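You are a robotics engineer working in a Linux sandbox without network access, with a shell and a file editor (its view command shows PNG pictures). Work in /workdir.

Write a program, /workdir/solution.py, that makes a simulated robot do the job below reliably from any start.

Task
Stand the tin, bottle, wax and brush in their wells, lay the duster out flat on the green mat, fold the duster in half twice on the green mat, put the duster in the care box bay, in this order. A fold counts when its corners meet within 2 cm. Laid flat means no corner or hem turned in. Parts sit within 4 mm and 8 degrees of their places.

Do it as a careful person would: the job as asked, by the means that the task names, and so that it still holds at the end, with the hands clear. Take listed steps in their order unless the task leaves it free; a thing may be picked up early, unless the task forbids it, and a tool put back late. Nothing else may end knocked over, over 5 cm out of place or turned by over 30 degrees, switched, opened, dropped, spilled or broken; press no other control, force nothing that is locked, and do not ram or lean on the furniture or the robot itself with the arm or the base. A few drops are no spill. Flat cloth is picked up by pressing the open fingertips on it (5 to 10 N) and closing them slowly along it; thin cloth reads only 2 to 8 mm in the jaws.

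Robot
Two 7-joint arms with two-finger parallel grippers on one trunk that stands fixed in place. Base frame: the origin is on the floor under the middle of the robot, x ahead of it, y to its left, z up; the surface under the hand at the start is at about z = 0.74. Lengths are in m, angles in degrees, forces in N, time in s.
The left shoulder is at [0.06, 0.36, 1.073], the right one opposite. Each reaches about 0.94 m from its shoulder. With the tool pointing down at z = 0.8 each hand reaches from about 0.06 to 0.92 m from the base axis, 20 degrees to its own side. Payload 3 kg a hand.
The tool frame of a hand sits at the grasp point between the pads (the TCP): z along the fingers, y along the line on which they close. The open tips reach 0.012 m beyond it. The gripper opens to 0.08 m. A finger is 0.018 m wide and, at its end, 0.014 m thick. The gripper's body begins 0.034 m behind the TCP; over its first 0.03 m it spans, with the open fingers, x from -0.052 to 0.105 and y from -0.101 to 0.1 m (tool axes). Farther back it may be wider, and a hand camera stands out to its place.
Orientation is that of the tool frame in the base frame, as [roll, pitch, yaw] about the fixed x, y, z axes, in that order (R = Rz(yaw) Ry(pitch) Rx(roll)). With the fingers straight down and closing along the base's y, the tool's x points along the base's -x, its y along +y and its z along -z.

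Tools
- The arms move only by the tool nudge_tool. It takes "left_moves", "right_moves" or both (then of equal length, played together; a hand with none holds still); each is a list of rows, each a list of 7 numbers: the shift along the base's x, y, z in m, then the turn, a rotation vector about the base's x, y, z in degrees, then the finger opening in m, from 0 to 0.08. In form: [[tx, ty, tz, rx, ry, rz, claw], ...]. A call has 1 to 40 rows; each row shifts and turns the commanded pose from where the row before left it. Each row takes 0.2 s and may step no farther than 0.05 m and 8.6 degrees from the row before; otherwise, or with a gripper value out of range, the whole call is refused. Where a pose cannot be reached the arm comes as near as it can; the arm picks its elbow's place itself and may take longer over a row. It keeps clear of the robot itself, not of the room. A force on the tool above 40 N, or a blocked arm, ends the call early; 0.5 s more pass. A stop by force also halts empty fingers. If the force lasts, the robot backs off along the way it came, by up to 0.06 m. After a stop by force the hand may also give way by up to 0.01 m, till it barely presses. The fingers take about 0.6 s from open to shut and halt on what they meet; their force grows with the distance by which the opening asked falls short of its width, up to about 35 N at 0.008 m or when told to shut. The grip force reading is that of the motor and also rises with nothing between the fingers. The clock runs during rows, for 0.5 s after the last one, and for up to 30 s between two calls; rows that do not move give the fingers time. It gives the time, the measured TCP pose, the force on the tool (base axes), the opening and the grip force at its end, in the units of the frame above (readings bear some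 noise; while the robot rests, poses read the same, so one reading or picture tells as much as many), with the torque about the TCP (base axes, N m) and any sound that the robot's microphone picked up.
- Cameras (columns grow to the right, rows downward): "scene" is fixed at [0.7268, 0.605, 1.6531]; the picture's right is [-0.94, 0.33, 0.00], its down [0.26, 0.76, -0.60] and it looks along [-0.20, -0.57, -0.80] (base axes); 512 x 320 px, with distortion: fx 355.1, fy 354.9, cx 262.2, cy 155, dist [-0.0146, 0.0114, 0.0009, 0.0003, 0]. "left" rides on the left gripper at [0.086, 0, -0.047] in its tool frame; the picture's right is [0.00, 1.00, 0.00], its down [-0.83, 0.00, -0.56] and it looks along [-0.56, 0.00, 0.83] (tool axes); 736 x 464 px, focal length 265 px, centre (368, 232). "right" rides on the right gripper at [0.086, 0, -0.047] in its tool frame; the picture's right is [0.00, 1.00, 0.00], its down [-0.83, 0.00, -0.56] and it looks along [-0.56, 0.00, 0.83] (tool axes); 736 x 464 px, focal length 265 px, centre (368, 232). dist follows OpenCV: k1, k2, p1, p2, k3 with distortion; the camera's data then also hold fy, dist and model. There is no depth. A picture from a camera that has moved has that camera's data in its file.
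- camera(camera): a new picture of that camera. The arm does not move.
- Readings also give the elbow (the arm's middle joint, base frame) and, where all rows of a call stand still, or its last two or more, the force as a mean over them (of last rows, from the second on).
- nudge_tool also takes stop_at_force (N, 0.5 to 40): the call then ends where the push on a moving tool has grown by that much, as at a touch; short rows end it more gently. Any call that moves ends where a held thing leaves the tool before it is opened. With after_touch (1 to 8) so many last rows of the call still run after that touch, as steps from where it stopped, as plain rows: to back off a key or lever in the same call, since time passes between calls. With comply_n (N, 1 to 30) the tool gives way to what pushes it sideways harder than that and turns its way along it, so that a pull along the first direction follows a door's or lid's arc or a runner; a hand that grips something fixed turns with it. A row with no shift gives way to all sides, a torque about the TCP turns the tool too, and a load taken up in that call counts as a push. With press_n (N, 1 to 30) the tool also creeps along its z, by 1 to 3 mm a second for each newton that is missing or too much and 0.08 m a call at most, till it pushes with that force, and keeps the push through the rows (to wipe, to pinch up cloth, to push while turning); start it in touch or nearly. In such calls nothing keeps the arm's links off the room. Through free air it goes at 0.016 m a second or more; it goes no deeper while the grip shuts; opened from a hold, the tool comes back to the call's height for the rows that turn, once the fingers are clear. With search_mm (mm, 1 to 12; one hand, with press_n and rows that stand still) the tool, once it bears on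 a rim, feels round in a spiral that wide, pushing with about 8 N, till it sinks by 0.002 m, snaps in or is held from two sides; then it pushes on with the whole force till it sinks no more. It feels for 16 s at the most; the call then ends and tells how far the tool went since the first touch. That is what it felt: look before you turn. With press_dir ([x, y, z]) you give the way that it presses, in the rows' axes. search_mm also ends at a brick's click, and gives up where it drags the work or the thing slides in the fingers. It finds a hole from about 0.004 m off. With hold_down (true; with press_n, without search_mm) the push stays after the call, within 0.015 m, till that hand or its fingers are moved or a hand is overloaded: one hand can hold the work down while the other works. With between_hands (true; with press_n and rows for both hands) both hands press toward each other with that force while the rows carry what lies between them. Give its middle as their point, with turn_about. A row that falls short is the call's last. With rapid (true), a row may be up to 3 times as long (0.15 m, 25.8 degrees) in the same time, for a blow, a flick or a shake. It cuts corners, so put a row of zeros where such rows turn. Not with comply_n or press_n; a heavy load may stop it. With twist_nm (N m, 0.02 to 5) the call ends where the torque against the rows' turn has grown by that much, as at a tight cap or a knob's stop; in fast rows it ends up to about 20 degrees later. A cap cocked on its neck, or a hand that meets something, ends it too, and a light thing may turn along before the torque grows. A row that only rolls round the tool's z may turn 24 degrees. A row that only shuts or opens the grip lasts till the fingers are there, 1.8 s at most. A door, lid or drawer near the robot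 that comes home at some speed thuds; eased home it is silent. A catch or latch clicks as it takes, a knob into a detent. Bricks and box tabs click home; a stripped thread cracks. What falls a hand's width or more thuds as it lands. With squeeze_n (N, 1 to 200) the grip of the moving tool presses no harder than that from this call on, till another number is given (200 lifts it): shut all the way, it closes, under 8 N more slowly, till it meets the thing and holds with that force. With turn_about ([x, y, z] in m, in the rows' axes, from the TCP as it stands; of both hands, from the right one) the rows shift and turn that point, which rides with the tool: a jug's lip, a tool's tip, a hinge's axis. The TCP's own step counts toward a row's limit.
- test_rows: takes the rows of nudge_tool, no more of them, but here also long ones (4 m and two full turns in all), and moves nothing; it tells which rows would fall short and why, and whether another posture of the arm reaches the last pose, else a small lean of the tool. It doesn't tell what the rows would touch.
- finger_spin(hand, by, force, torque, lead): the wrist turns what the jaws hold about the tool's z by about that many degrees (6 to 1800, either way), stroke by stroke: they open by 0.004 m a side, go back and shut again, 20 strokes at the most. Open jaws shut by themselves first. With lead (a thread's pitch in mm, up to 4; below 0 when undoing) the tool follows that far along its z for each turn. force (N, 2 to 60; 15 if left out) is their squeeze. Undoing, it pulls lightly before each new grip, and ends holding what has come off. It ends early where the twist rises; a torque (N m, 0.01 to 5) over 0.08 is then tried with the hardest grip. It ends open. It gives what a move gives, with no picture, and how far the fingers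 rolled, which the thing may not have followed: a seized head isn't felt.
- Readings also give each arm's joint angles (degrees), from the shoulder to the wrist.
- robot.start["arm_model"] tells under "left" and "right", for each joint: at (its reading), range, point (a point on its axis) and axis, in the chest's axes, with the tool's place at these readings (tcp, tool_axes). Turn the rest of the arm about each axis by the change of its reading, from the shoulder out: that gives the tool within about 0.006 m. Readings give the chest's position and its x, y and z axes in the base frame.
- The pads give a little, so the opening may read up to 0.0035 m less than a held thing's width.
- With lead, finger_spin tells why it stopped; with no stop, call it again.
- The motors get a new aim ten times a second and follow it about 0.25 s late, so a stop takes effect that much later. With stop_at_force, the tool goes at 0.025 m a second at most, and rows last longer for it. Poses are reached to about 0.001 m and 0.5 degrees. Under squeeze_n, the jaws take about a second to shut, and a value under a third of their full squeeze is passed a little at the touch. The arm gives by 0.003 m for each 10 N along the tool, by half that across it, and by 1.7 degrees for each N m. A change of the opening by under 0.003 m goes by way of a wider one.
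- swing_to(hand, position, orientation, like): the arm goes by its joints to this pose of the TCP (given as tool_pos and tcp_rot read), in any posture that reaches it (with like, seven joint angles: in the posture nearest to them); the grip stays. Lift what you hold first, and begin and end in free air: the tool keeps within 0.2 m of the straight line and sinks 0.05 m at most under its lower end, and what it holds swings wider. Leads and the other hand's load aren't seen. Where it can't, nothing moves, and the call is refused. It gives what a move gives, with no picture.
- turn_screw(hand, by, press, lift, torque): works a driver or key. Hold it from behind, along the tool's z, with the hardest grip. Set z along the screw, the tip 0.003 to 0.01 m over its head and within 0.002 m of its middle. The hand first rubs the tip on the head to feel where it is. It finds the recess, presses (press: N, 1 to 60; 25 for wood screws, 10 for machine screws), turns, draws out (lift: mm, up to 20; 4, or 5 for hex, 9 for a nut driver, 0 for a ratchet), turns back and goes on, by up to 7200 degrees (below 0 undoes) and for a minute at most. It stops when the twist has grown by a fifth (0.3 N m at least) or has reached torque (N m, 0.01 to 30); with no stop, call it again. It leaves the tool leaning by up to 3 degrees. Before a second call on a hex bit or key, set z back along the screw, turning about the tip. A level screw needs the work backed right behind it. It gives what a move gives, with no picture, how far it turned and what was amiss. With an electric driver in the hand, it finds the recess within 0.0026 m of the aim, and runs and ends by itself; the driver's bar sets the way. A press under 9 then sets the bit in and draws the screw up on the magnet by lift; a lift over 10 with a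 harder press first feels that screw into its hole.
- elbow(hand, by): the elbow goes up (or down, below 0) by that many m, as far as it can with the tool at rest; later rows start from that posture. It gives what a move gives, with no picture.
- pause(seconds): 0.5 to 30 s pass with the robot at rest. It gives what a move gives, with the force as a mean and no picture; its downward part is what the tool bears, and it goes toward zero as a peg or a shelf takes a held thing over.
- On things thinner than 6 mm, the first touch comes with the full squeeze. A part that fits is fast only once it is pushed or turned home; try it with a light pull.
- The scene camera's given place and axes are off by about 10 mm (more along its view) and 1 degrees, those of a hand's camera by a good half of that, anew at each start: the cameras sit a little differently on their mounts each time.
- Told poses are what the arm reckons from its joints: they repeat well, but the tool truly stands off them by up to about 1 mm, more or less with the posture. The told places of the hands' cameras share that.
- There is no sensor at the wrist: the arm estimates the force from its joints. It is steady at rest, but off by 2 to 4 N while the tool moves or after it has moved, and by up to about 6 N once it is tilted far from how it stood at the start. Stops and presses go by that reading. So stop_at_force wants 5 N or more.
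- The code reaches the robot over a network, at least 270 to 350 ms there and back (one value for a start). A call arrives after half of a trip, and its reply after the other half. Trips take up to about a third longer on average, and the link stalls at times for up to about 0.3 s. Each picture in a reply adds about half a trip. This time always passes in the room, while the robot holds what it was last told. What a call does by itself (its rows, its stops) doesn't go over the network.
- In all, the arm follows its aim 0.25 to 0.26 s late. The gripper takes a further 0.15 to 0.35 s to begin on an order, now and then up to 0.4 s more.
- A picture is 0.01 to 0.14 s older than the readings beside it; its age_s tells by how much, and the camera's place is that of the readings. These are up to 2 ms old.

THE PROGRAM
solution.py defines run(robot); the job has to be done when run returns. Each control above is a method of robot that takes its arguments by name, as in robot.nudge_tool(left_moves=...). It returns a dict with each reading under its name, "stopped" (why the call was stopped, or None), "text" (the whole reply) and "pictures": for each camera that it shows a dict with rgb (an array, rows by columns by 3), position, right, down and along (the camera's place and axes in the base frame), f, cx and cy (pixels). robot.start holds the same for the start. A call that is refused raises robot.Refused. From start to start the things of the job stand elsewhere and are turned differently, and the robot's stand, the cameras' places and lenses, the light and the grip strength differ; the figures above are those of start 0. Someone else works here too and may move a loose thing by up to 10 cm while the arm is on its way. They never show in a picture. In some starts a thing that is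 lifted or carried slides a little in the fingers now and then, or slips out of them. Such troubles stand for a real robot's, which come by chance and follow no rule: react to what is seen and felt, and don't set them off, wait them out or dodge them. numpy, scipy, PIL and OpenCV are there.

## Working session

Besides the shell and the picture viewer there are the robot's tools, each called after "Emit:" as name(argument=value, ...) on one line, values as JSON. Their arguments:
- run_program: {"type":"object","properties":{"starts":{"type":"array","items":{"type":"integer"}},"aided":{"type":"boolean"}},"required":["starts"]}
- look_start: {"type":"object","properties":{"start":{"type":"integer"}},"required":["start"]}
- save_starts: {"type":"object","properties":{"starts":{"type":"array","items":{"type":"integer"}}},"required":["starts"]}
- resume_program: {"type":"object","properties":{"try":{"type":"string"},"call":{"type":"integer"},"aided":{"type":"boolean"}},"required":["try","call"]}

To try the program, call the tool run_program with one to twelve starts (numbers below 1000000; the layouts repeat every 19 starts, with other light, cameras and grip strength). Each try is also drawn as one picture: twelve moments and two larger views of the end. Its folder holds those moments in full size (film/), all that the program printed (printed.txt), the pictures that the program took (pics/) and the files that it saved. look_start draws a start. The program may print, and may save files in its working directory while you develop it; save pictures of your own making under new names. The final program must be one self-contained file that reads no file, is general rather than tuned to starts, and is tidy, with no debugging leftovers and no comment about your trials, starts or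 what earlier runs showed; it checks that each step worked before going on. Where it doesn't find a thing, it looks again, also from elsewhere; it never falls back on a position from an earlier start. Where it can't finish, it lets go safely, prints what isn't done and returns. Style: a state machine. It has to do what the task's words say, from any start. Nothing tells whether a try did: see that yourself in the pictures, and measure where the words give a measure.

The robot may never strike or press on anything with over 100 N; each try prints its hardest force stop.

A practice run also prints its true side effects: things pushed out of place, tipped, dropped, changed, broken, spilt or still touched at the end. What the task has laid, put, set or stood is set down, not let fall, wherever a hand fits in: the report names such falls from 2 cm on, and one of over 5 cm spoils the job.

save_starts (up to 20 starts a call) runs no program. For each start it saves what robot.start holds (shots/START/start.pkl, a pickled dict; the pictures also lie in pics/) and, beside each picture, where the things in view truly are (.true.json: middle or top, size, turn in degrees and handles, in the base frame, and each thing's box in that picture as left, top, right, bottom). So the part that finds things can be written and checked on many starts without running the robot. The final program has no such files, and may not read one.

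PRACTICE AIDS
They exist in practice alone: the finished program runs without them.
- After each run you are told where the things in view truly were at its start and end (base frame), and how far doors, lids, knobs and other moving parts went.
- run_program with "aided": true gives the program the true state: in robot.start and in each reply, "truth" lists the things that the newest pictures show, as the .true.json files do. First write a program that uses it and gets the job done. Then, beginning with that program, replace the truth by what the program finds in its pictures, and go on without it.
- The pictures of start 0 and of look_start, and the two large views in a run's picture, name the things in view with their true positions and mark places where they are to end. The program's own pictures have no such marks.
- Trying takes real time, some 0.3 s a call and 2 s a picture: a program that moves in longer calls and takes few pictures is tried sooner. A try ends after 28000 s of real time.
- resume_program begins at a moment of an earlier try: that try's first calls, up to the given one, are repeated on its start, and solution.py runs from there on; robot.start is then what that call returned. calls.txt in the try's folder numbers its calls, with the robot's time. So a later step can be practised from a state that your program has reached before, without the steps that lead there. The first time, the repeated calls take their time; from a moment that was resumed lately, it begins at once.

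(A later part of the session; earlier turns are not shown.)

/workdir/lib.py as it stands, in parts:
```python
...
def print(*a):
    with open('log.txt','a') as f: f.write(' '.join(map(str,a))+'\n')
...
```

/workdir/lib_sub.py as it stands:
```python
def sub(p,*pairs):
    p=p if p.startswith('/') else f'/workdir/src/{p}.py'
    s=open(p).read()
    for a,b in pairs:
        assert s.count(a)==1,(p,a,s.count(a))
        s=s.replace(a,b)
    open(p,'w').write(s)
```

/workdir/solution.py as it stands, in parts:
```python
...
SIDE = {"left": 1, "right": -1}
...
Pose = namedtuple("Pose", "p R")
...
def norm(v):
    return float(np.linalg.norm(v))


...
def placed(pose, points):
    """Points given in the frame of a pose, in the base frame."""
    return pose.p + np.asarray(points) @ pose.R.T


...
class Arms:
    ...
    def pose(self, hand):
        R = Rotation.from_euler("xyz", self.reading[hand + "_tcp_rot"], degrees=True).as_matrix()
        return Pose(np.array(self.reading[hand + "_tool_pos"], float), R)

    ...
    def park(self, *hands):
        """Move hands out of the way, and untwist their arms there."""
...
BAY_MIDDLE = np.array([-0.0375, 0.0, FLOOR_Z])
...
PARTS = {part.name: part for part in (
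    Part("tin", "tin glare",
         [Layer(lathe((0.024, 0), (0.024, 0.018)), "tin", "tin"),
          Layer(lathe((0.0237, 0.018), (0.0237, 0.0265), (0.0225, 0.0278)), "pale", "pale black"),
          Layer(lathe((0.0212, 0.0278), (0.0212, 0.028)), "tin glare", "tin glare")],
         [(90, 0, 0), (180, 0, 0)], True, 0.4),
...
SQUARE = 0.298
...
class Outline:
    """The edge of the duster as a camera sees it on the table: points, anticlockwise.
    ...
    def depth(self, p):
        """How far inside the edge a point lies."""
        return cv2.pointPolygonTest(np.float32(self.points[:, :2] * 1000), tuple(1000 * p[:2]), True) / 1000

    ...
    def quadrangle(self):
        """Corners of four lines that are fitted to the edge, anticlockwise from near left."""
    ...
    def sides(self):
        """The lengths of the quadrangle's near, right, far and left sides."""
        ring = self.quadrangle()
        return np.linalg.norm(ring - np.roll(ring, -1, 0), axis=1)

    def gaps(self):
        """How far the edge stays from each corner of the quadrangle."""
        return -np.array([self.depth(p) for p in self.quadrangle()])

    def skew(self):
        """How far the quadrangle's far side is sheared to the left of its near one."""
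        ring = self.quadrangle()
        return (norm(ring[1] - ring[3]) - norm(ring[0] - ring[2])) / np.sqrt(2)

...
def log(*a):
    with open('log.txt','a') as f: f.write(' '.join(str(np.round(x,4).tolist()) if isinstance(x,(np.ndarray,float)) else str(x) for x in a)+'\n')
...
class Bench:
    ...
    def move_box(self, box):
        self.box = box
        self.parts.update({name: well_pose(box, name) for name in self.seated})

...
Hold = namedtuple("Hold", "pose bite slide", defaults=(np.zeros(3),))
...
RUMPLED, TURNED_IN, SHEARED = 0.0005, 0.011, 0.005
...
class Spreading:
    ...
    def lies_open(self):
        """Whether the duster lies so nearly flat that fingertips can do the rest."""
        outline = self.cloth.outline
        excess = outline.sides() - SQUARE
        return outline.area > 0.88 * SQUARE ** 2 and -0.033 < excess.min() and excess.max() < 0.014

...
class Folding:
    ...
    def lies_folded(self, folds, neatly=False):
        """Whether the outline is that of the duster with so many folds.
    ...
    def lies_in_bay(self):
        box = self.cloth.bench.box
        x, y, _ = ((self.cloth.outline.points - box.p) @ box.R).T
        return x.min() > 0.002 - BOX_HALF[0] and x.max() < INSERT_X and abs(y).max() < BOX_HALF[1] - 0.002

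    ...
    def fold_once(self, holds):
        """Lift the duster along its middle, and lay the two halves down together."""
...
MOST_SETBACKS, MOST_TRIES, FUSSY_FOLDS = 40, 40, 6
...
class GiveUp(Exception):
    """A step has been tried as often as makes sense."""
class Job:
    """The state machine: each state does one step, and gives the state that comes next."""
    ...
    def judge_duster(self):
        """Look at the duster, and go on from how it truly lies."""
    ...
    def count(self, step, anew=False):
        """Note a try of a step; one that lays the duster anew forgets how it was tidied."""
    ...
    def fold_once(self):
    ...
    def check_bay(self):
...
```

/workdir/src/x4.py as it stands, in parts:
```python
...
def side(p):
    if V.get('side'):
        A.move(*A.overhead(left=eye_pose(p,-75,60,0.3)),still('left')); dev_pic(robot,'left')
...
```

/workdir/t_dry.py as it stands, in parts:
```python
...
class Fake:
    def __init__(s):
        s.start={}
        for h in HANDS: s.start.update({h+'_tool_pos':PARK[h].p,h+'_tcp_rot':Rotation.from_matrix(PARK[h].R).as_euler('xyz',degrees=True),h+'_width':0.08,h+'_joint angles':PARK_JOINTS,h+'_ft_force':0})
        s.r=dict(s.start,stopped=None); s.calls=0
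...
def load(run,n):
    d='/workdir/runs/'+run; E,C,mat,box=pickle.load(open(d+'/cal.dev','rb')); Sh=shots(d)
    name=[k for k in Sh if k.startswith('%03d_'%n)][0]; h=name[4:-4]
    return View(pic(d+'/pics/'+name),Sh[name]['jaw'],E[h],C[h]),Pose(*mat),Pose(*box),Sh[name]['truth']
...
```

View /workdir/v/m.png

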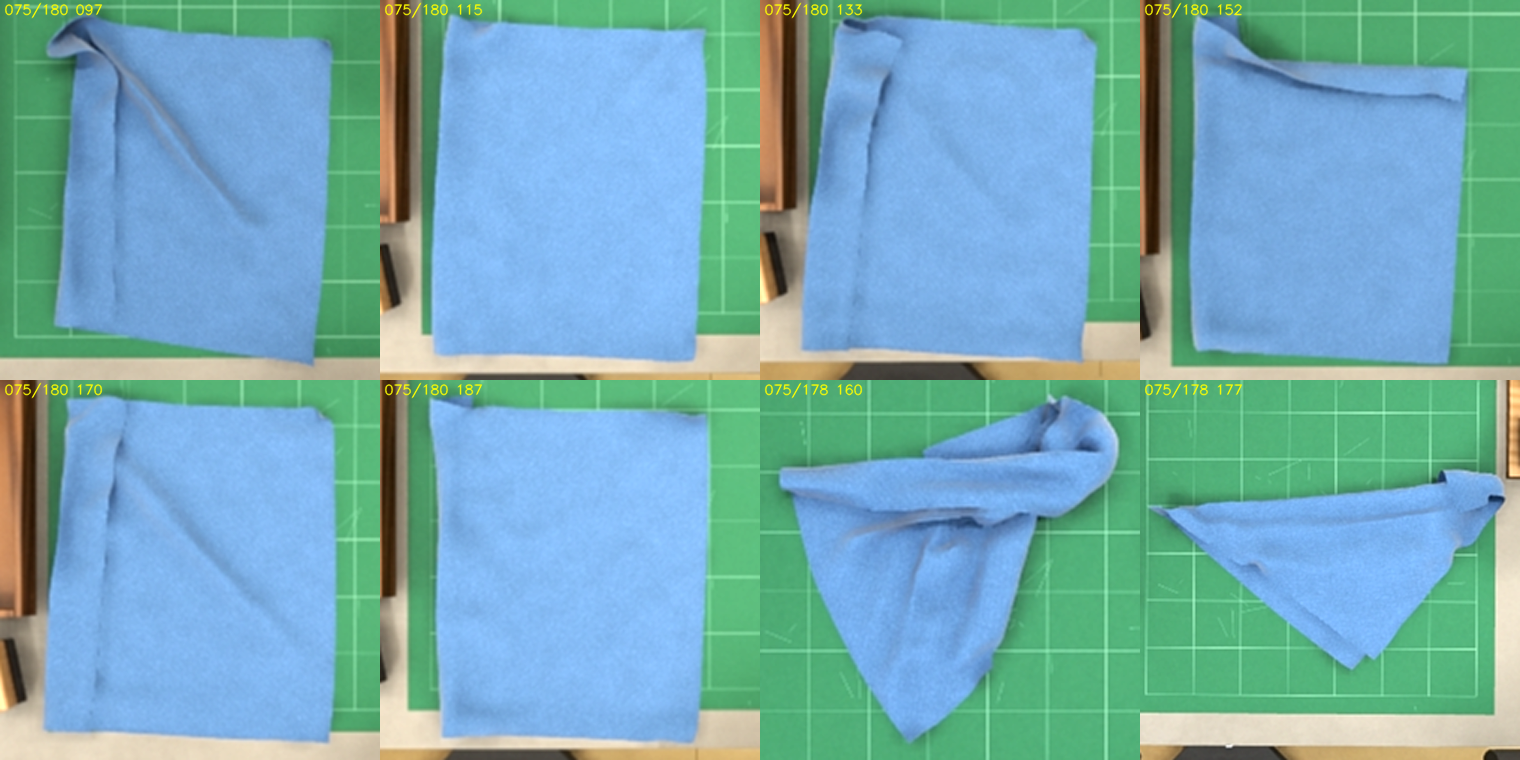

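```bash
cd /workdir; python3 - <<'E'
from lib_sub import sub
sub('h_cloth',
("""    def __init__(self, cloth):
        self.cloth, self.arms = cloth, cloth.arms

    def choose(self):""","""    def __init__(self, cloth):
        self.cloth, self.arms = cloth, cloth.arms
        self.areas = []

    def choose(self):"""),
("""    def step(self):
        cloth, outline = self.cloth, self.cloth.outline
        self.arms.park("left")
        lift = self.choose()
        if lift:
""","""    def is_stuck(self):
        \"\"\"Whether two lifts by a hem in a row have opened the duster no further.\"\"\"
        return len(self.areas) >= 2 and self.cloth.outline.area < self.areas[-2] + 0.04 * SQUARE ** 2

    def step(self):
        \"\"\"Lay the duster anew by both hands, or else draw it out by one tip.\"\"\"
        cloth, outline = self.cloth, self.cloth.outline
        self.arms.park("left")
        lift = None if self.is_stuck() and not self.lies_open() else self.choose()
        self.areas = self.areas + [outline.area] if lift and lift.is_hem and not self.lies_open() else []
        if lift:
"""),
("""        cloth = self.cloth
        _, corner, _, closed = cloth.outline.quadrangle()
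        hold = Hold(Pose(corner + 0.055""","""        cloth, self.areas = self.cloth, []
        _, corner, _, closed = cloth.outline.quadrangle()
        hold = Hold(Pose(corner + 0.055"""),
("""    def slack(self):""","""    def lies_wrong_side_up(self, doubt):
        \"\"\"Whether the freshly laid duster is sheared to the right by more than the doubt.

        Hanging shears it one way or the other, as its sides face.  Its end is hard to scoop up
        evenly for the second fold when it has been sheared to the right.
        \"\"\"
        return self.cloth.outline.skew() < -doubt

    def slack(self):"""),
("excess[:2].max() > 0.0095 or outline.gaps()[1] > 0.008","excess[:2].max() > 0.008 or outline.gaps()[1] > 0.007"),
("""    def lies_on_mat(self):""","""    def is_still_folded(self, neatly):
        \"\"\"Whether the corners meet after the drawing, which bunches the far and the left side.\"\"\"
        outline, slack = self.cloth.outline, 0.0095 if neatly else 0.02
        near, right, far, left = outline.sides() - SQUARE / 2
        log('sides', 2, (outline.sides() - SQUARE / 2) * 1000, 'corner gaps', [round(-outline.depth(p) * 1000) for p in outline.quadrangle()], 'rumples', round(outline.rumples * 1e6))  # DEV
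        return (max(near, right, outline.gaps()[1] - 0.001) < slack and min(near, right) > -0.003 - slack
                and max(far, left) < 0.02 and min(far, left) > -0.034)

    def lies_on_mat(self):"""))
sub('i_job',
("MOST_SETBACKS, MOST_TRIES, FUSSY_FOLDS = 40, 40, 6\n","MOST_SETBACKS, MOST_TRIES = 40, 40\n# Till when on the robot's clock a doubtful fold is done anew, and a lost one at all.\nFUSSY_TIME, LAST_TIME = 2000, 2700\n"),
("""    def survey(self):
""","""    def is_fussy(self):
        return self.arms.reading["t"] < FUSSY_TIME

    def survey(self):
"""),
("neatly=self.tries[\"fold once\"] <= FUSSY_FOLDS):","neatly=self.is_fussy()):"),
("""        folding, since = self.folding, self.since
        if self.cloth.outline.gaps().max() >= TURNED_IN:""","""        folding, since = self.folding, self.since
        if set(since) == {"spread"} and self.turns < 3 and self.is_fussy():
            if self.spreading.lies_wrong_side_up(0.003 if self.turns else 0.0005):
                return self.turn_duster_over
        if self.cloth.outline.gaps().max() >= TURNED_IN:"""),
("""        neatly = not since["stow"] and self.tries["fold again"] <= FUSSY_FOLDS / 2
""","""        neatly = not since["stow"] and self.is_fussy()
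"""),
("self.folds, self.stowed, self.setbacks = 0, False, 0","self.folds, self.turns, self.stowed, self.setbacks = 0, 0, False, 0"),
("""            raise GiveUp(f"too many tries to {step}")
""","""            raise GiveUp(f"too many tries to {step}")
        if step == "spread" and self.arms.reading["t"] > LAST_TIME:
            raise GiveUp("the duster takes too long")
"""),
("""    def turn_out_corner(self):""","""    def turn_duster_over(self):
        \"\"\"An open duster is laid anew by its near hem, which brings its other side up.\"\"\"
        self.turns += 1
        return self.spread_duster

    def turn_out_corner(self):"""),
("""        self.folding.fold_once(holds)
        self.folds = 1
""","""        self.folding.fold_once(holds)
        self.folds, self.turns = 1, 0
"""),
("if not (self.folding.lies_folded(2) and self.folding.lies_in_bay()):","if not (self.folding.is_still_folded(self.is_fussy()) and self.folding.lies_in_bay()):"))
E
cat > mkfinal.py <<'E'
import re
text=''.join(open(f'/workdir/src/{n}.py').read() for n in 'a_head b_arms c_view d_bench d_parts e_plan f_outline g_seat h_cloth i_job'.split())
text=''.join(l for l in text.splitlines(True) if not l.rstrip().endswith('# DEV'))
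open('/workdir/solution.py','w').write(text)
E
python3 mkfinal.py; python3 -m pyflakes solution.py; wc solution.py; grep -n -E "DEV|V\.get|log\(|log_cloth|open\(|pickle|time\." solution.py; head -5 solution.py; cat t_dry.py; sed -n 1,12p runs/057_start136/printed.txt
```

```text
  2280  13121 110105 solution.py
261:# Mean and scatter of log(red / green), log(green / blue) and log(green), the table being zero.
317:        red, green, blue = cv2.split(np.log(self.image + 4))
1055:        shade = cv2.GaussianBlur(chart.draw(view, np.log(view.image.sum(2) + 12))[0], (0, 0), 1.5)
1716:        lift = None if self.is_stuck() and not self.lies_open() else self.choose()
1717:        self.areas = self.areas + [outline.area] if lift and lift.is_hem and not self.lies_open() else []
1749:    def lies_open(self):
2140:        return self.judge_flatness if self.spreading.lies_open() else self.spread_duster
import copy
import itertools
from collections import Counter, namedtuple

import cv2
import sys,os,pickle,re
os.chdir('/tmp'); sys.path.insert(0,'/workdir')
from dv import pic
import solution as S
from solution import *
S.log=lambda *a: print('   ',*[np.round(x,3) if isinstance(x,(np.ndarray,float)) else x for x in a]) if a[0] in('stretch','turn out') else None
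S.log_cloth=lambda r:None
def shots(d):
    out={}
    with open(d+'/shots.pkl','rb') as f:
        while True:
            try: s=pickle.load(f); out[os.path.basename(s['file'])]=s
            except EOFError: return out
class Fake:
    def __init__(s):
        s.start={}
        for h in HANDS: s.start.update({h+'_tool_pos':PARK[h].p,h+'_tcp_rot':Rotation.from_matrix(PARK[h].R).as_euler('xyz',degrees=True),h+'_width':0.08,h+'_joint angles':PARK_JOINTS,h+'_ft_force':0})
        s.r=dict(s.start,stopped=None); s.calls=0
    def test_rows(s,**k): return {'text':'ok'}
    def nudge_tool(s,**k):
        s.calls+=1; s.r=dict(s.r)
        for h in HANDS:
            for row in k.get(h+'_moves',[]):
                assert norm(row[:3])<=0.05 and norm(row[3:6])<=8.6
                s.r[h+'_tool_pos']=s.r[h+'_tool_pos']+np.array(row[:3]); s.r[h+'_width']=row[6]
                s.r[h+'_tcp_rot']=Rotation.from_matrix(turn(row[3:6])@Rotation.from_euler('xyz',s.r[h+'_tcp_rot'],degrees=True).as_matrix()).as_euler('xyz',degrees=True)
            if 'press_n' in k and h+'_moves' in k: print('      press',h,s.r[h+'_tool_pos'].round(3),s.r[h+'_tcp_rot'].round(),s.r[h+'_width'])
        return s.r
def load(run,n):
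    d='/workdir/runs/'+run; E,C,mat,box=pickle.load(open(d+'/cal.dev','rb')); Sh=shots(d)
    name=[k for k in Sh if k.startswith('%03d_'%n)][0]; h=name[4:-4]
    return View(pic(d+'/pics/'+name),Sh[name]['jaw'],E[h],C[h]),Pose(*mat),Pose(*box),Sh[name]['truth']
if __name__=='__main__':
  for a in sys.argv[1:]:
    run,sel=a.split('=')
    for n in sel.split(','):
        v,mat,box,_=load(run,int(n)); J=Job(Fake()); J.bench.mat=mat; J.bench.seated=set(PARTS); J.bench.move_box(box)
        J.cloth.outline=o=Outline(v,mat.p-[0.08,0,-0.003],0.42); J.cloth.look=lambda:None
        st=J.judge_duster()
        if st==J.judge_flatness: st=st()
        print(run,n,mat.p.round(2)[:2],st.__name__,'skew',round(o.skew()*1e3))
        if st in (J.turn_out_corner,J.stretch_duster): st()
Setback: the right arm fell short
The job is done.
python3.13: No module named pyflakes
```

```bash
cd /workdir; cat src/c_view.py src/d_bench.py | grep -v "# DEV"
```

```text
# ------------------------------------------------------------------ pictures

CAMERA_AT = np.array([0.086, 0.0, -0.047])
CAMERA_AXES = np.array([[0.0, 1.0, 0.0], [-0.829, 0.0, -0.559], [-0.559, 0.0, 0.829]])
CAMERA_TILT = 34.0


# Mean and scatter of log(red / green), log(green / blue) and log(green), the table being zero.
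COLOURS = {
    "pale": ((0.0, 0.03, 0.1), (0.06, 0.06, 0.4)),
    "black": ((0.0, 0.0, -1.25), (0.09, 0.09, 0.38)),
    "mat": ((-0.61, 0.19, -0.1), (0.07, 0.04, 0.5)),
    "tin": ((-0.38, 0.08, -0.45), (0.11, 0.045, 0.55)),
    "glare": ((-0.19, 0.01, 0.2), (0.045, 0.04, 0.35)),
    "sheen": ((-0.01, -0.04, -0.65), (0.04, 0.04, 0.18)),
    "amber": ((0.41, 0.72, -0.8), (0.06, 0.22, 0.35)),
    "wax": ((0.16, 0.72, -0.1), (0.045, 0.15, 0.5)),
    "beech": ((0.17, 0.25, -0.05), (0.035, 0.055, 0.4)),
    "walnut": ((0.28, 0.22, -0.5), (0.05, 0.1, 0.35)),
    "tan": ((0.23, 0.41, 0.05), (0.03, 0.04, 0.3)),
}


def eye_pose(target, yaw, tilt, distance):
    """Tool pose whose camera looks at the target, tilted off the vertical towards yaw."""
    R = tool(yaw, tilt - CAMERA_TILT)
    return Pose(np.array(target) - distance * R @ CAMERA_AXES[2] - R @ CAMERA_AT, R)


def box_corners(low, high):
    return np.array(list(itertools.product(*zip(low, high))))


def lattice(low, high, counts):
    return np.array(list(itertools.product(*map(np.linspace, low, high, counts))))


def sample(image, uv):
    """Values of an image at pixel positions of any shape."""
    flat = uv.reshape(-1, uv.shape[-2], 2).astype(np.float32)
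    values = cv2.remap(image, flat[..., 0], flat[..., 1], cv2.INTER_LINEAR,
                       borderMode=cv2.BORDER_REPLICATE)
    return values.reshape(uv.shape[:-1] + image.shape[2:])


class View:
    """A picture with its camera; `free` marks the pixels that nothing of the hand hides."""

    def __init__(self, picture, jaw=None, error=np.zeros(6), cast=None):
        self.image = cv2.GaussianBlur(picture["rgb"].astype(np.float32), (0, 0), 0.7)
        self.told = Pose(np.array(picture["position"], float), Rotation.from_matrix(
            np.array([picture[k] for k in ("right", "down", "along")], float).T).as_matrix())
        self.eye = self.corrected(error).eye
        self.focal = np.array([picture["f"], picture.get("fy", picture["f"])])
        self.centre = np.array([picture["cx"], picture["cy"]]) - 0.5
        self.free = np.zeros(self.image.shape[:2], np.float32)
        self.free[2:-2, 2:-2] = 1
        if jaw is not None:
            self._hide_fingers(jaw)
        self._balance(cast)

    def _balance(self, cast):
        """Take out the camera's colour cast and exposure, by the grey of the table."""
        red, green, blue = cv2.split(np.log(self.image + 4))
        self.colour = cv2.merge([red - green, green - blue, green])
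        uv = np.stack(np.meshgrid(np.arange(0.0, red.shape[1], 4),
                                  np.arange(0.0, red.shape[0], 4)), -1)
        x, y, _ = self.on_level(uv, TABLE_Z).transpose(2, 0, 1)
        on_bench = (abs(x - 0.75) < 0.3) & (abs(y) < 0.6) & (self.free[::4, ::4] > 0)
        seen = np.vstack([self.colour[::4, ::4][on_bench], [[0.04, 0.1, 4.9]] * 50])
        if cast is None:
            casts, tree = lattice((-0.16, -0.1), (0.24, 0.3), (21, 21)), cKDTree(seen[::3, :2])
            votes = sum(tree.query_ball_point(casts + offset, 0.035, return_length=True) ** 0.5
                        for offset in (0, COLOURS["mat"][0][:2]))
            cast = casts[np.argmax(votes)]
            for window in (0.05, 0.04):
                near = np.linalg.norm(seen[:, :2] - cast, axis=1) < window
                cast = np.median(np.vstack([seen[near, :2], cast]), 0)
        plain = np.minimum(*[np.linalg.norm(seen[:, :2] - cast - COLOURS[name][0][:2], axis=1)
                             for name in ("pale", "mat")]) < 0.08
        plain[-50:] = True
        self.cast = cast
        self.colour -= np.float32([*cast, np.median(seen[plain, 2])])
        self._likeness = {}

    def likeness(self, paint):
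        """How much each pixel looks like one of the named COLOURS, from 0 to 1."""
        if paint not in self._likeness:
            distance = np.min([cv2.transform(((self.colour - mean) / scatter) ** 2, np.ones((1, 3)))
                               for mean, scatter in np.float32([COLOURS[n] for n in paint.split()])], 0)
            self._likeness[paint] = 1 / (1 + (distance / 6) ** 2)
        return self._likeness[paint]

    def blueness(self):
        """Above zero on the duster, below on the mat, the table and the box."""
        return -self.colour[..., 1] - 0.1 + np.minimum(0, -self.colour[..., 0] - 0.05)

    def _hide_fingers(self, jaw):
        tip = box_corners((-0.012, -0.002, -0.012), (0.011, 0.016, 0.013))
        root = box_corners((-0.013, 0.0, -0.042), (0.013, 0.028, -0.012))
        for side, block in itertools.product((1, -1), (tip, root)):
            local = ((block + [0, jaw / 2, 0]) * [1, side, 1] - CAMERA_AT) @ CAMERA_AXES.T
            self.hide(placed(self.told, local))

    def hide(self, points):
        uv = np.clip(self.project(points), -2000, 2000).astype(np.int32)
        cv2.fillConvexPoly(self.free, cv2.convexHull(uv), 0)

    def corrected(self, error):
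        """The same picture from a camera that is off by a shift and a turn in its own axes."""
        view = copy.copy(self)
        view.eye = Pose(placed(self.told, error[:3]), self.told.R @ turn(error[3:]))
        return view

    def project(self, points):
        local = (points - self.eye.p) @ self.eye.R
        return self.centre + self.focal * local[..., :2] / np.maximum(local[..., 2:], 1e-3)

    def on_level(self, uv, z):
        """The points at height z that these pixels show."""
        rays = np.concatenate([(uv - self.centre) / self.focal, np.ones_like(uv[..., :1])], -1)
        rays = rays @ self.eye.R.T
        return self.eye.p + rays * (z - self.eye.p[2]) / np.minimum(rays[..., 2:], -1e-3)


class Chart:
    """A square grid over a level plane; rows run along x and columns along y."""

    def __init__(self, middle, half, cell):
        self.cell = cell
        self.low = np.array(middle, float) - [half, half, 0]
        self.size = int(round(2 * half / cell)) + 1
        self.points = self.place(np.stack(np.meshgrid(*[np.arange(self.size)] * 2), -1))

    def place(self, uv):
        uv = np.asarray(uv, float)
        return self.low + self.cell * np.stack([uv[..., 1], uv[..., 0], 0 * uv[..., 0]], -1)

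    def draw(self, view, image):
        """The image of a view laid on this grid, and where that view sees the grid."""
        uv = np.clip(view.project(self.points), -10, 2000)
        return sample(image, uv), sample(view.free, uv) > 0.99

    def merge(self, views, image_of):
        """The mean over the views that see each cell."""
        drawn = [self.draw(view, image_of(view)) for view in views]
        count = sum(seen for _, seen in drawn)
        return (sum(image * seen for image, seen in drawn) / np.maximum(count, 1)).astype(np.float32)


# ------------------------------------------------------------------ fitting outlines

# The cue is "ridge" for a thin bright line, else the paint that ends at the edge, if any.
Edges = namedtuple("Edges", "view points tangents cue")


def lines(*ends, gap=0.004):
    """Points and tangents along straight lines, given by their two ends."""
    points, tangents = [], []
    for a, b in np.array(ends, float):
        count = max(2, int(round(norm(b - a) / gap)))
        points += [a + s * (b - a) for s in (np.arange(count) + 0.7) / (count + 0.4)]
        tangents += [unit(b - a)] * count
    return np.array(points), np.array(tangents)


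def rectangle(x, y, half_x, half_y, z, gap=0.004):
    ring = [(x + a * half_x, y + b * half_y, z) for a, b in ((1, 1), (-1, 1), (-1, -1), (1, -1))]
    return lines(*zip(ring, ring[1:] + ring[:1]), gap=gap)


def circle(x, y, radius, z, count=36):
    spokes = np.array([compass(a) for a in np.arange(count) * 360 / count])
    return np.array([x, y, z]) + radius * spokes, np.cross(UP, spokes)


def joined(*curves):
    return tuple(np.concatenate(column) for column in zip(*curves))


def seek_edges(edges, reach):
    """For each outline point: the picture's normal, the way to the edge on it, and a weight."""
    view = edges.view
    uv = view.project(edges.points)
    along = view.project(edges.points + 0.001 * edges.tangents) - uv
    along /= np.maximum(np.linalg.norm(along, axis=1, keepdims=True), 1e-9)
    normal = np.stack([-along[:, 1], along[:, 0]], 1)
    ticks = np.arange(-reach - 2, reach + 2.1, 0.5)
    track = uv[:, None] + ticks[:, None] * normal[:, None]
    track = np.clip(track, -10, 2000)
    profile = sum(sample(view.image, track + s * along[:, None]) for s in (-1.5, 0, 1.5)) / 3
    if edges.cue == "ridge":
        grey = profile.mean(2)
        response = 2 * (grey[:, 4:-4] - np.maximum(grey[:, :-8], grey[:, 8:]))
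    else:
        response = np.linalg.norm(profile[:, 6:-2] - profile[:, 2:-6], axis=2)
    response = response / (profile.mean((1, 2))[:, None] + 20)
    ticks = ticks[4:-4]
    peaks = np.zeros_like(response)
    top = (response[:, 1:-1] >= response[:, :-2]) & (response[:, 1:-1] >= response[:, 2:])
    peaks[:, 1:-1] = top * np.sqrt(np.maximum(response[:, 1:-1], 0))
    favour = np.exp(-0.7 * (ticks / reach) ** 2)
    if edges.cue not in (None, "ridge"):
        alike = sample(view.likeness(edges.cue), track)
        favour = favour * (0.4 + abs(alike[:, 8:] - alike[:, :-8]))
    best = np.clip(np.argmax(peaks * favour, 1), 1, len(ticks) - 2)
    rows = np.arange(len(uv))
    a, b, c = (response[rows, best + k] for k in (-1, 0, 1))
    way = ticks[best] + 0.25 * (c - a) / np.maximum(2 * b - a - c, 1e-6)
    seen = sample(view.free, track).min(1) > 0.99
    weight = np.clip((peaks[rows, best] ** 2 - 0.04) / 0.12, 0, 1) * seen
    return normal, np.clip(way, -reach, reach), weight, seen


def fit_outline(outline, x, spread, reaches):
    """Least squares fit of outline(x, near), a list of Edges, to the edges in the pictures.

    The outline is the one that shows at the values `near`.  `spread` is the expected error of
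    each first guess.  Gives the fitted values and the share of the outline that is on an edge.
    """
    first, x, spread = np.array(x, float), np.array(x, float), np.array(spread, float)

    def pixels(values):
        return np.concatenate([e.view.project(e.points) for e in outline(values, x)])

    for reach in reaches:
        normal, way, weight, seen = joined(*[seek_edges(e, reach) for e in outline(x, x)])
        uv = pixels(x)
        slope = np.stack([((pixels(x + 0.01 * d) - uv) * normal).sum(1) * 100
                          for d in np.diag(spread)], 1)
        slope[~seen] = 0
        step = np.zeros(len(x))
        for scale in np.geomspace(reach / 2, max(0.5, reach / 6), 8):
            w = weight / (1 + ((way - slope @ step) / scale) ** 2) ** 2 / 4
            step = np.linalg.solve((slope.T * w) @ slope + np.eye(len(x)),
                                   (slope.T * w) @ way - (x - first) / spread)
        x = x + step * spread
    hits = (abs(way - slope @ step) < 1.2) & (weight > 0.2)
    return x, hits.sum() / max(seen.sum(), 20)


# ------------------------------------------------------------------ the mat and the box

MAT_HALF = 0.195
MAT_RULING = np.arange(-0.175, 0.18, 0.05)
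MAT_GRID = lines(*[((g, -0.175, 0), (g, 0.175, 0)) for g in MAT_RULING],
                 *[((-0.175, g, 0), (0.175, g, 0)) for g in MAT_RULING], gap=0.0125)
MAT_BORDER = rectangle(0, 0, MAT_HALF, MAT_HALF, 0, gap=0.0125)

# The box's own x points from the bay to the wells; heights count from the table.
BOX_HALF, BOX_WALL = np.array([0.143, 0.12]), 0.006
FLOOR_Z, INSERT_Z, RIM_Z = 0.006, 0.018, 0.026
INSERT_X, WELL_X, WELL_DEPTH = 0.063, 0.1002, INSERT_Z - FLOOR_Z
WELL_Y = {"tin": 0.0805, "bottle": 0.017, "wax": -0.034, "brush": -0.0851}
BAY_MIDDLE = np.array([-0.0375, 0.0, FLOOR_Z])
WELL_RIMS = {"tin": circle(WELL_X, WELL_Y["tin"], 0.0253, INSERT_Z, 72),
             "bottle": circle(WELL_X, WELL_Y["bottle"], 0.0163, INSERT_Z, 48),
             "wax": rectangle(WELL_X, WELL_Y["wax"], 0.0183, 0.0133, INSERT_Z, 0.002),
             "brush": rectangle(WELL_X, WELL_Y["brush"], 0.0303, 0.0133, INSERT_Z, 0.002)}
INSERT_EDGES = joined(*WELL_RIMS.values(),
                      lines(((INSERT_X, -0.105, INSERT_Z), (INSERT_X, 0.105, INSERT_Z))))
RIM_EDGES = rectangle(0, 0, *BOX_HALF, RIM_Z, gap=0.008)
BENCH_MIDDLE = np.array([0.65, 0.0, TABLE_Z])
MOUNT_SPREAD = [0.004, 0.004, 0.008, 0.6, 0.6, 0.6]


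def well_pose(box, name):
    return Pose(placed(box, (WELL_X, WELL_Y[name], FLOOR_Z)), box.R)


def edges_of(view, pose, curve, cue=None):
    return Edges(view, placed(pose, curve[0]), curve[1] @ pose.R.T, cue)


def box_edges(view, box):
    return [edges_of(view, box, INSERT_EDGES, "tan"), edges_of(view, box, RIM_EDGES)]


def nudged(pose, change, pivot=(0, 0, 0)):
    """A pose shifted and turned about a point of its own, both in the base's axes."""
    R = turn(change[3:]) @ pose.R
    return Pose(placed(pose, pivot) + change[:3] - R @ pivot, R)


def match_plan(chart, layers, plan, turns):
    """Best level pose of a plan, a function from own x and y to weights for each layer."""
    reach = int(0.29 / chart.cell)
    offsets = np.mgrid[-reach:reach + 1, -reach:reach + 1].transpose(1, 2, 0) * chart.cell
    image = cv2.copyMakeBorder(cv2.merge(layers), *[reach] * 4, cv2.BORDER_CONSTANT)
    best = (0.0, None)
    for yaw in turns:
        x, y = (offsets @ turn(yaw * UP)[:2, :2]).transpose(2, 0, 1)
        template = cv2.merge([np.float32(weights) for weights in plan(x, y)])
        _, score, _, at = cv2.minMaxLoc(cv2.matchTemplate(image, template, cv2.TM_CCORR))
        score /= np.maximum(template, 0).sum()
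        if score > best[0]:
            best = (score, level_pose(*chart.place(at)[:2], yaw))
    return best


def find_mat(views):
    chart = Chart(BENCH_MIDDLE, 0.66, 0.006)

    def plan(x, y):
        edge = np.maximum(abs(x), abs(y))
        return [np.where(edge < MAT_HALF, 1, -1) * (edge < MAT_HALF + 0.03)]

    green = chart.merge(views, lambda v: np.maximum(v.likeness("mat"), v.blueness() > 0))
    return match_plan(chart, [green], plan, range(-45, 45, 3))


def find_box(views):
    chart = Chart(BENCH_MIDDLE + INSERT_Z * UP, 0.66, 0.006)

    def plan(x, y):
        edge = np.maximum(abs(x) - BOX_HALF[0], abs(y) - BOX_HALF[1])
        insert = (x > INSERT_X) & (edge < -BOX_WALL)
        around = (edge > 0) & (edge < 0.03)
        return [((edge < 0) & ~insert) - 1.0 * around, 2.0 * insert - ((edge < 0.03) & ~insert)]

    layers = [chart.merge(views, lambda v: v.likeness(name)) for name in ("walnut", "tan")]
    return match_plan(chart, layers, plan, range(-180, 180, 4))


def calibrate(views, mat, box):
    """Fit the places of the mat, the box and each hand's camera on its mount, all together."""

    def outline(x, _):
        mat, box, edges = level_pose(*x[:3]), level_pose(*x[3:6]), []
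        for hand, error in zip(HANDS, x[6:].reshape(2, 6)):
            for view in views[hand]:
                view = view.corrected(error)
                edges += [edges_of(view, mat, MAT_GRID, "ridge"),
                          edges_of(view, mat, MAT_BORDER, "mat"), *box_edges(view, box)]
        return edges

    first = [v for pose in (mat, box) for v in (*pose.p[:2], bearing(pose.R[:, 0]))] + [0] * 12
    x, share = fit_outline(outline, first, [0.01, 0.01, 2] * 2 + MOUNT_SPREAD * 2,
                           (14, 10, 6, 3, 2, 2))
    return level_pose(*x[:3]), level_pose(*x[3:6]), dict(zip(HANDS, x[6:].reshape(2, 6))), share


def fit_box(views, box, spread, reaches):
    def outline(x, _):
        return [edges for view in views for edges in box_edges(view, nudged(box, x))]

    x, share = fit_outline(outline, np.zeros(6), spread, reaches)
    return nudged(box, x), share
```

```bash
cd /workdir; python3 - <<'E'
s=open('src/a_head.py').read()
if not s.startswith('"""'):
    open('src/a_head.py','w').write('''"""Packs a shoe care box: four parts into their wells, then the duster, folded twice, into the bay.

The class Job at the end is the state machine.  Everything is found in the hand cameras' pictures,
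every step is checked by sight or by touch, and a step that has not worked is done anew.
"""
'''+s)
E
cat > lint.py <<'E'
import ast,re,builtins,collections
src=open('/workdir/solution.py').read(); T=ast.parse(src)
words=collections.Counter(re.findall(r'[A-Za-z_]\w*',src))
defs=set(dir(builtins))
for n in ast.walk(T):
    if isinstance(n,(ast.FunctionDef,ast.ClassDef)):
        defs.add(n.name)
        if words[n.name]<2: print('unused def',n.name)
    if isinstance(n,ast.Name) and isinstance(n.ctx,ast.Store):
        defs.add(n.id)
        if words[n.id]<2: print('unused name',n.id)
    if isinstance(n,ast.Attribute) and isinstance(n.ctx,ast.Store) and words[n.attr]<2: print('unused attr',n.attr)
    if isinstance(n,ast.arg): defs.add(n.arg)
    if isinstance(n,ast.ExceptHandler) and n.name: defs.add(n.name)
    if isinstance(n,(ast.Import,ast.ImportFrom)):
        for a in n.names:
            m=a.asname or a.name; defs.add(m)
            if words[m]<2: print('unused import',m)
for n in ast.walk(T):
    if isinstance(n,ast.Name) and n.id not in defs: print('undefined',n.id,n.lineno)
    if isinstance(n,ast.FunctionDef):
        st={m.id for m in ast.walk(n) if isinstance(m,ast.Name) and isinstance(m.ctx,ast.Store)}|{a.arg for a in n.args.args}
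        ld={m.id for m in ast.walk(n) if isinstance(m,ast.Name) and isinstance(m.ctx,ast.Load)}
        for v in st-ld-{'_','self'}: print('unused local',n.name,v)
for i,l in enumerate(src.split('\n')):
    if len(l)>120: print('long',i+1,len(l))
    if ('#' in l or '"""' in l) and re.search(r'\b(trial|run|runs|start \d|earlier|tested|found that|debug|TODO)\b',l): print('comment?',i+1,l.strip())
E
python3 mkfinal.py; python3 lint.py; grep -n "print(" solution.py; python3 t_dry.py 057_start146=256,286 057_start136=176,207 057_start137=175 056_start113=$(grep -B8 -m1 "ACT fold1" runs/056_start113/log.txt | grep -o -E "pic [0-9]+" | tail -1 | cut -c5-)
```

```text
comment? 385 """A square grid over a level plane; rows run along x and columns along y."""
comment? 1021 # `arms` point from the corner along its two edges, `runs` tell how far these go on straight.
comment? 1415 # widths between which they are all held, unbunched.  A scoop leans so that its outer finger runs on
long 1855 124
2087:                print(f"Giving up: {reason}")
2090:                print(f"Setback: {trouble}")
2281:        print("Not done: " + "; ".join(undone) if undone else "The job is done.")
057_start146 256 [ 0.58 -0.18] turn_out_corner skew 4
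      press right [ 0.486 -0.05   0.756] [ 177.    0. -135.] 0.07200000000000001
057_start146 286 [ 0.58 -0.18] fold_once skew -1
057_start136 176 [ 0.63 -0.23] turn_out_corner skew -20
      press right [ 0.713 -0.1    0.756] [-177.    0.  -46.] 0.07200000000000001
057_start136 207 [ 0.63 -0.23] stretch_duster skew 9
      press left [ 0.501 -0.093  0.755] [180.   0. 134.] 0.025
      press right [ 0.727 -0.318  0.755] [180.   0.   4.] 0.025
057_start137 175 [ 0.58 -0.08] fold_once skew -2
056_start113 222 [ 0.53 -0.18] fold_once skew 3
```

```bash
cd /workdir; python3 - <<'E'
from lib_sub import sub
sub('h_cloth',("""                    if norm(corner.p - p) < 0.015 and outline.area > 0.33 * SQUARE ** 2 and -SIDE[hand] * arm @ along > 0.8:
""","""                    if (norm(corner.p - p) < 0.015 and outline.area > 0.33 * SQUARE ** 2
                            and -SIDE[hand] * arm @ along > 0.8):
"""))
E
python3 mkfinal.py; python3 lint.py | grep -v comment; cat > t_dry2.py <<'E'
from t_dry import *
def job(run,n,J=None):
    v,mat,box,_=load(run,n)
    if J is None: J=Job(Fake()); J.arms.reading['t']=100; J.robot.r['t']=100; J.bench.mat=mat; J.bench.seated=set(PARTS); J.bench.move_box(box); J.cloth.look=lambda *a:None
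    J.cloth.outline=Outline(v,mat.p-[0.08,0,-0.003],0.42); return J,v,box
for run,n in (('057_start146',256),('057_start146',286),('057_start136',176),('057_start137',175),('057_start143',182)):
    J,_,_=job(run,n); J.count('spread',anew=True); st=J.judge_duster()(); print(run,n,st.__name__)
    if st==J.turn_duster_over:
        st=st(); l=J.spreading.choose(); print('  ',st.__name__,l.is_hem,[h.pose.p.round(3)[:2] for h in l.holds.values()])
J=None
for n in (97,115,133,152,170):
    J,_,_=job('075_start180',n,J); J.spreading.lay_by_two=lambda l:print('  two',l.is_hem); J.cloth.pinch=lambda h:print('  pinch',{k:v.pose.p.round(3) for k,v in h.items()}); J.cloth.draw_out=lambda:None
    print(n,J.spreading.is_stuck()); J.spreading.step()
for run,n in (('057_start137',262),('057_start146',355),('057_start147',343),('057_start141',392),('057_start136',285)):
    J,v,box=job(run,n); J.cloth.outline=Outline(v,placed(box,BAY_MIDDLE-[0.04,0,-0.003]),0.42); J.folds=2
    print(run,J.check_bay().__name__)
E
python3 t_dry2.py; cp solution.py src/final_v1.py
```

```text
057_start146 256 turn_out_corner
057_start146 286 turn_duster_over
   spread_duster True [array([ 0.47 , -0.082]), array([ 0.467, -0.298])]
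057_start136 176 turn_duster_over
   spread_duster True [array([ 0.465, -0.096]), array([ 0.472, -0.307])]
057_start137 175 turn_duster_over
   spread_duster True [array([0.47 , 0.028]), array([ 0.467, -0.187])]
057_start143 182 stretch_duster
97 False
  two True
115 False
  two True
133 False
  two True
152 True
  pinch {'right': array([ 0.78 , -0.125,  0.743])}
170 False
  two True
057_start137 review
057_start146 unfold_duster
057_start147 review
057_start141 unfold_duster
057_start136 review
```

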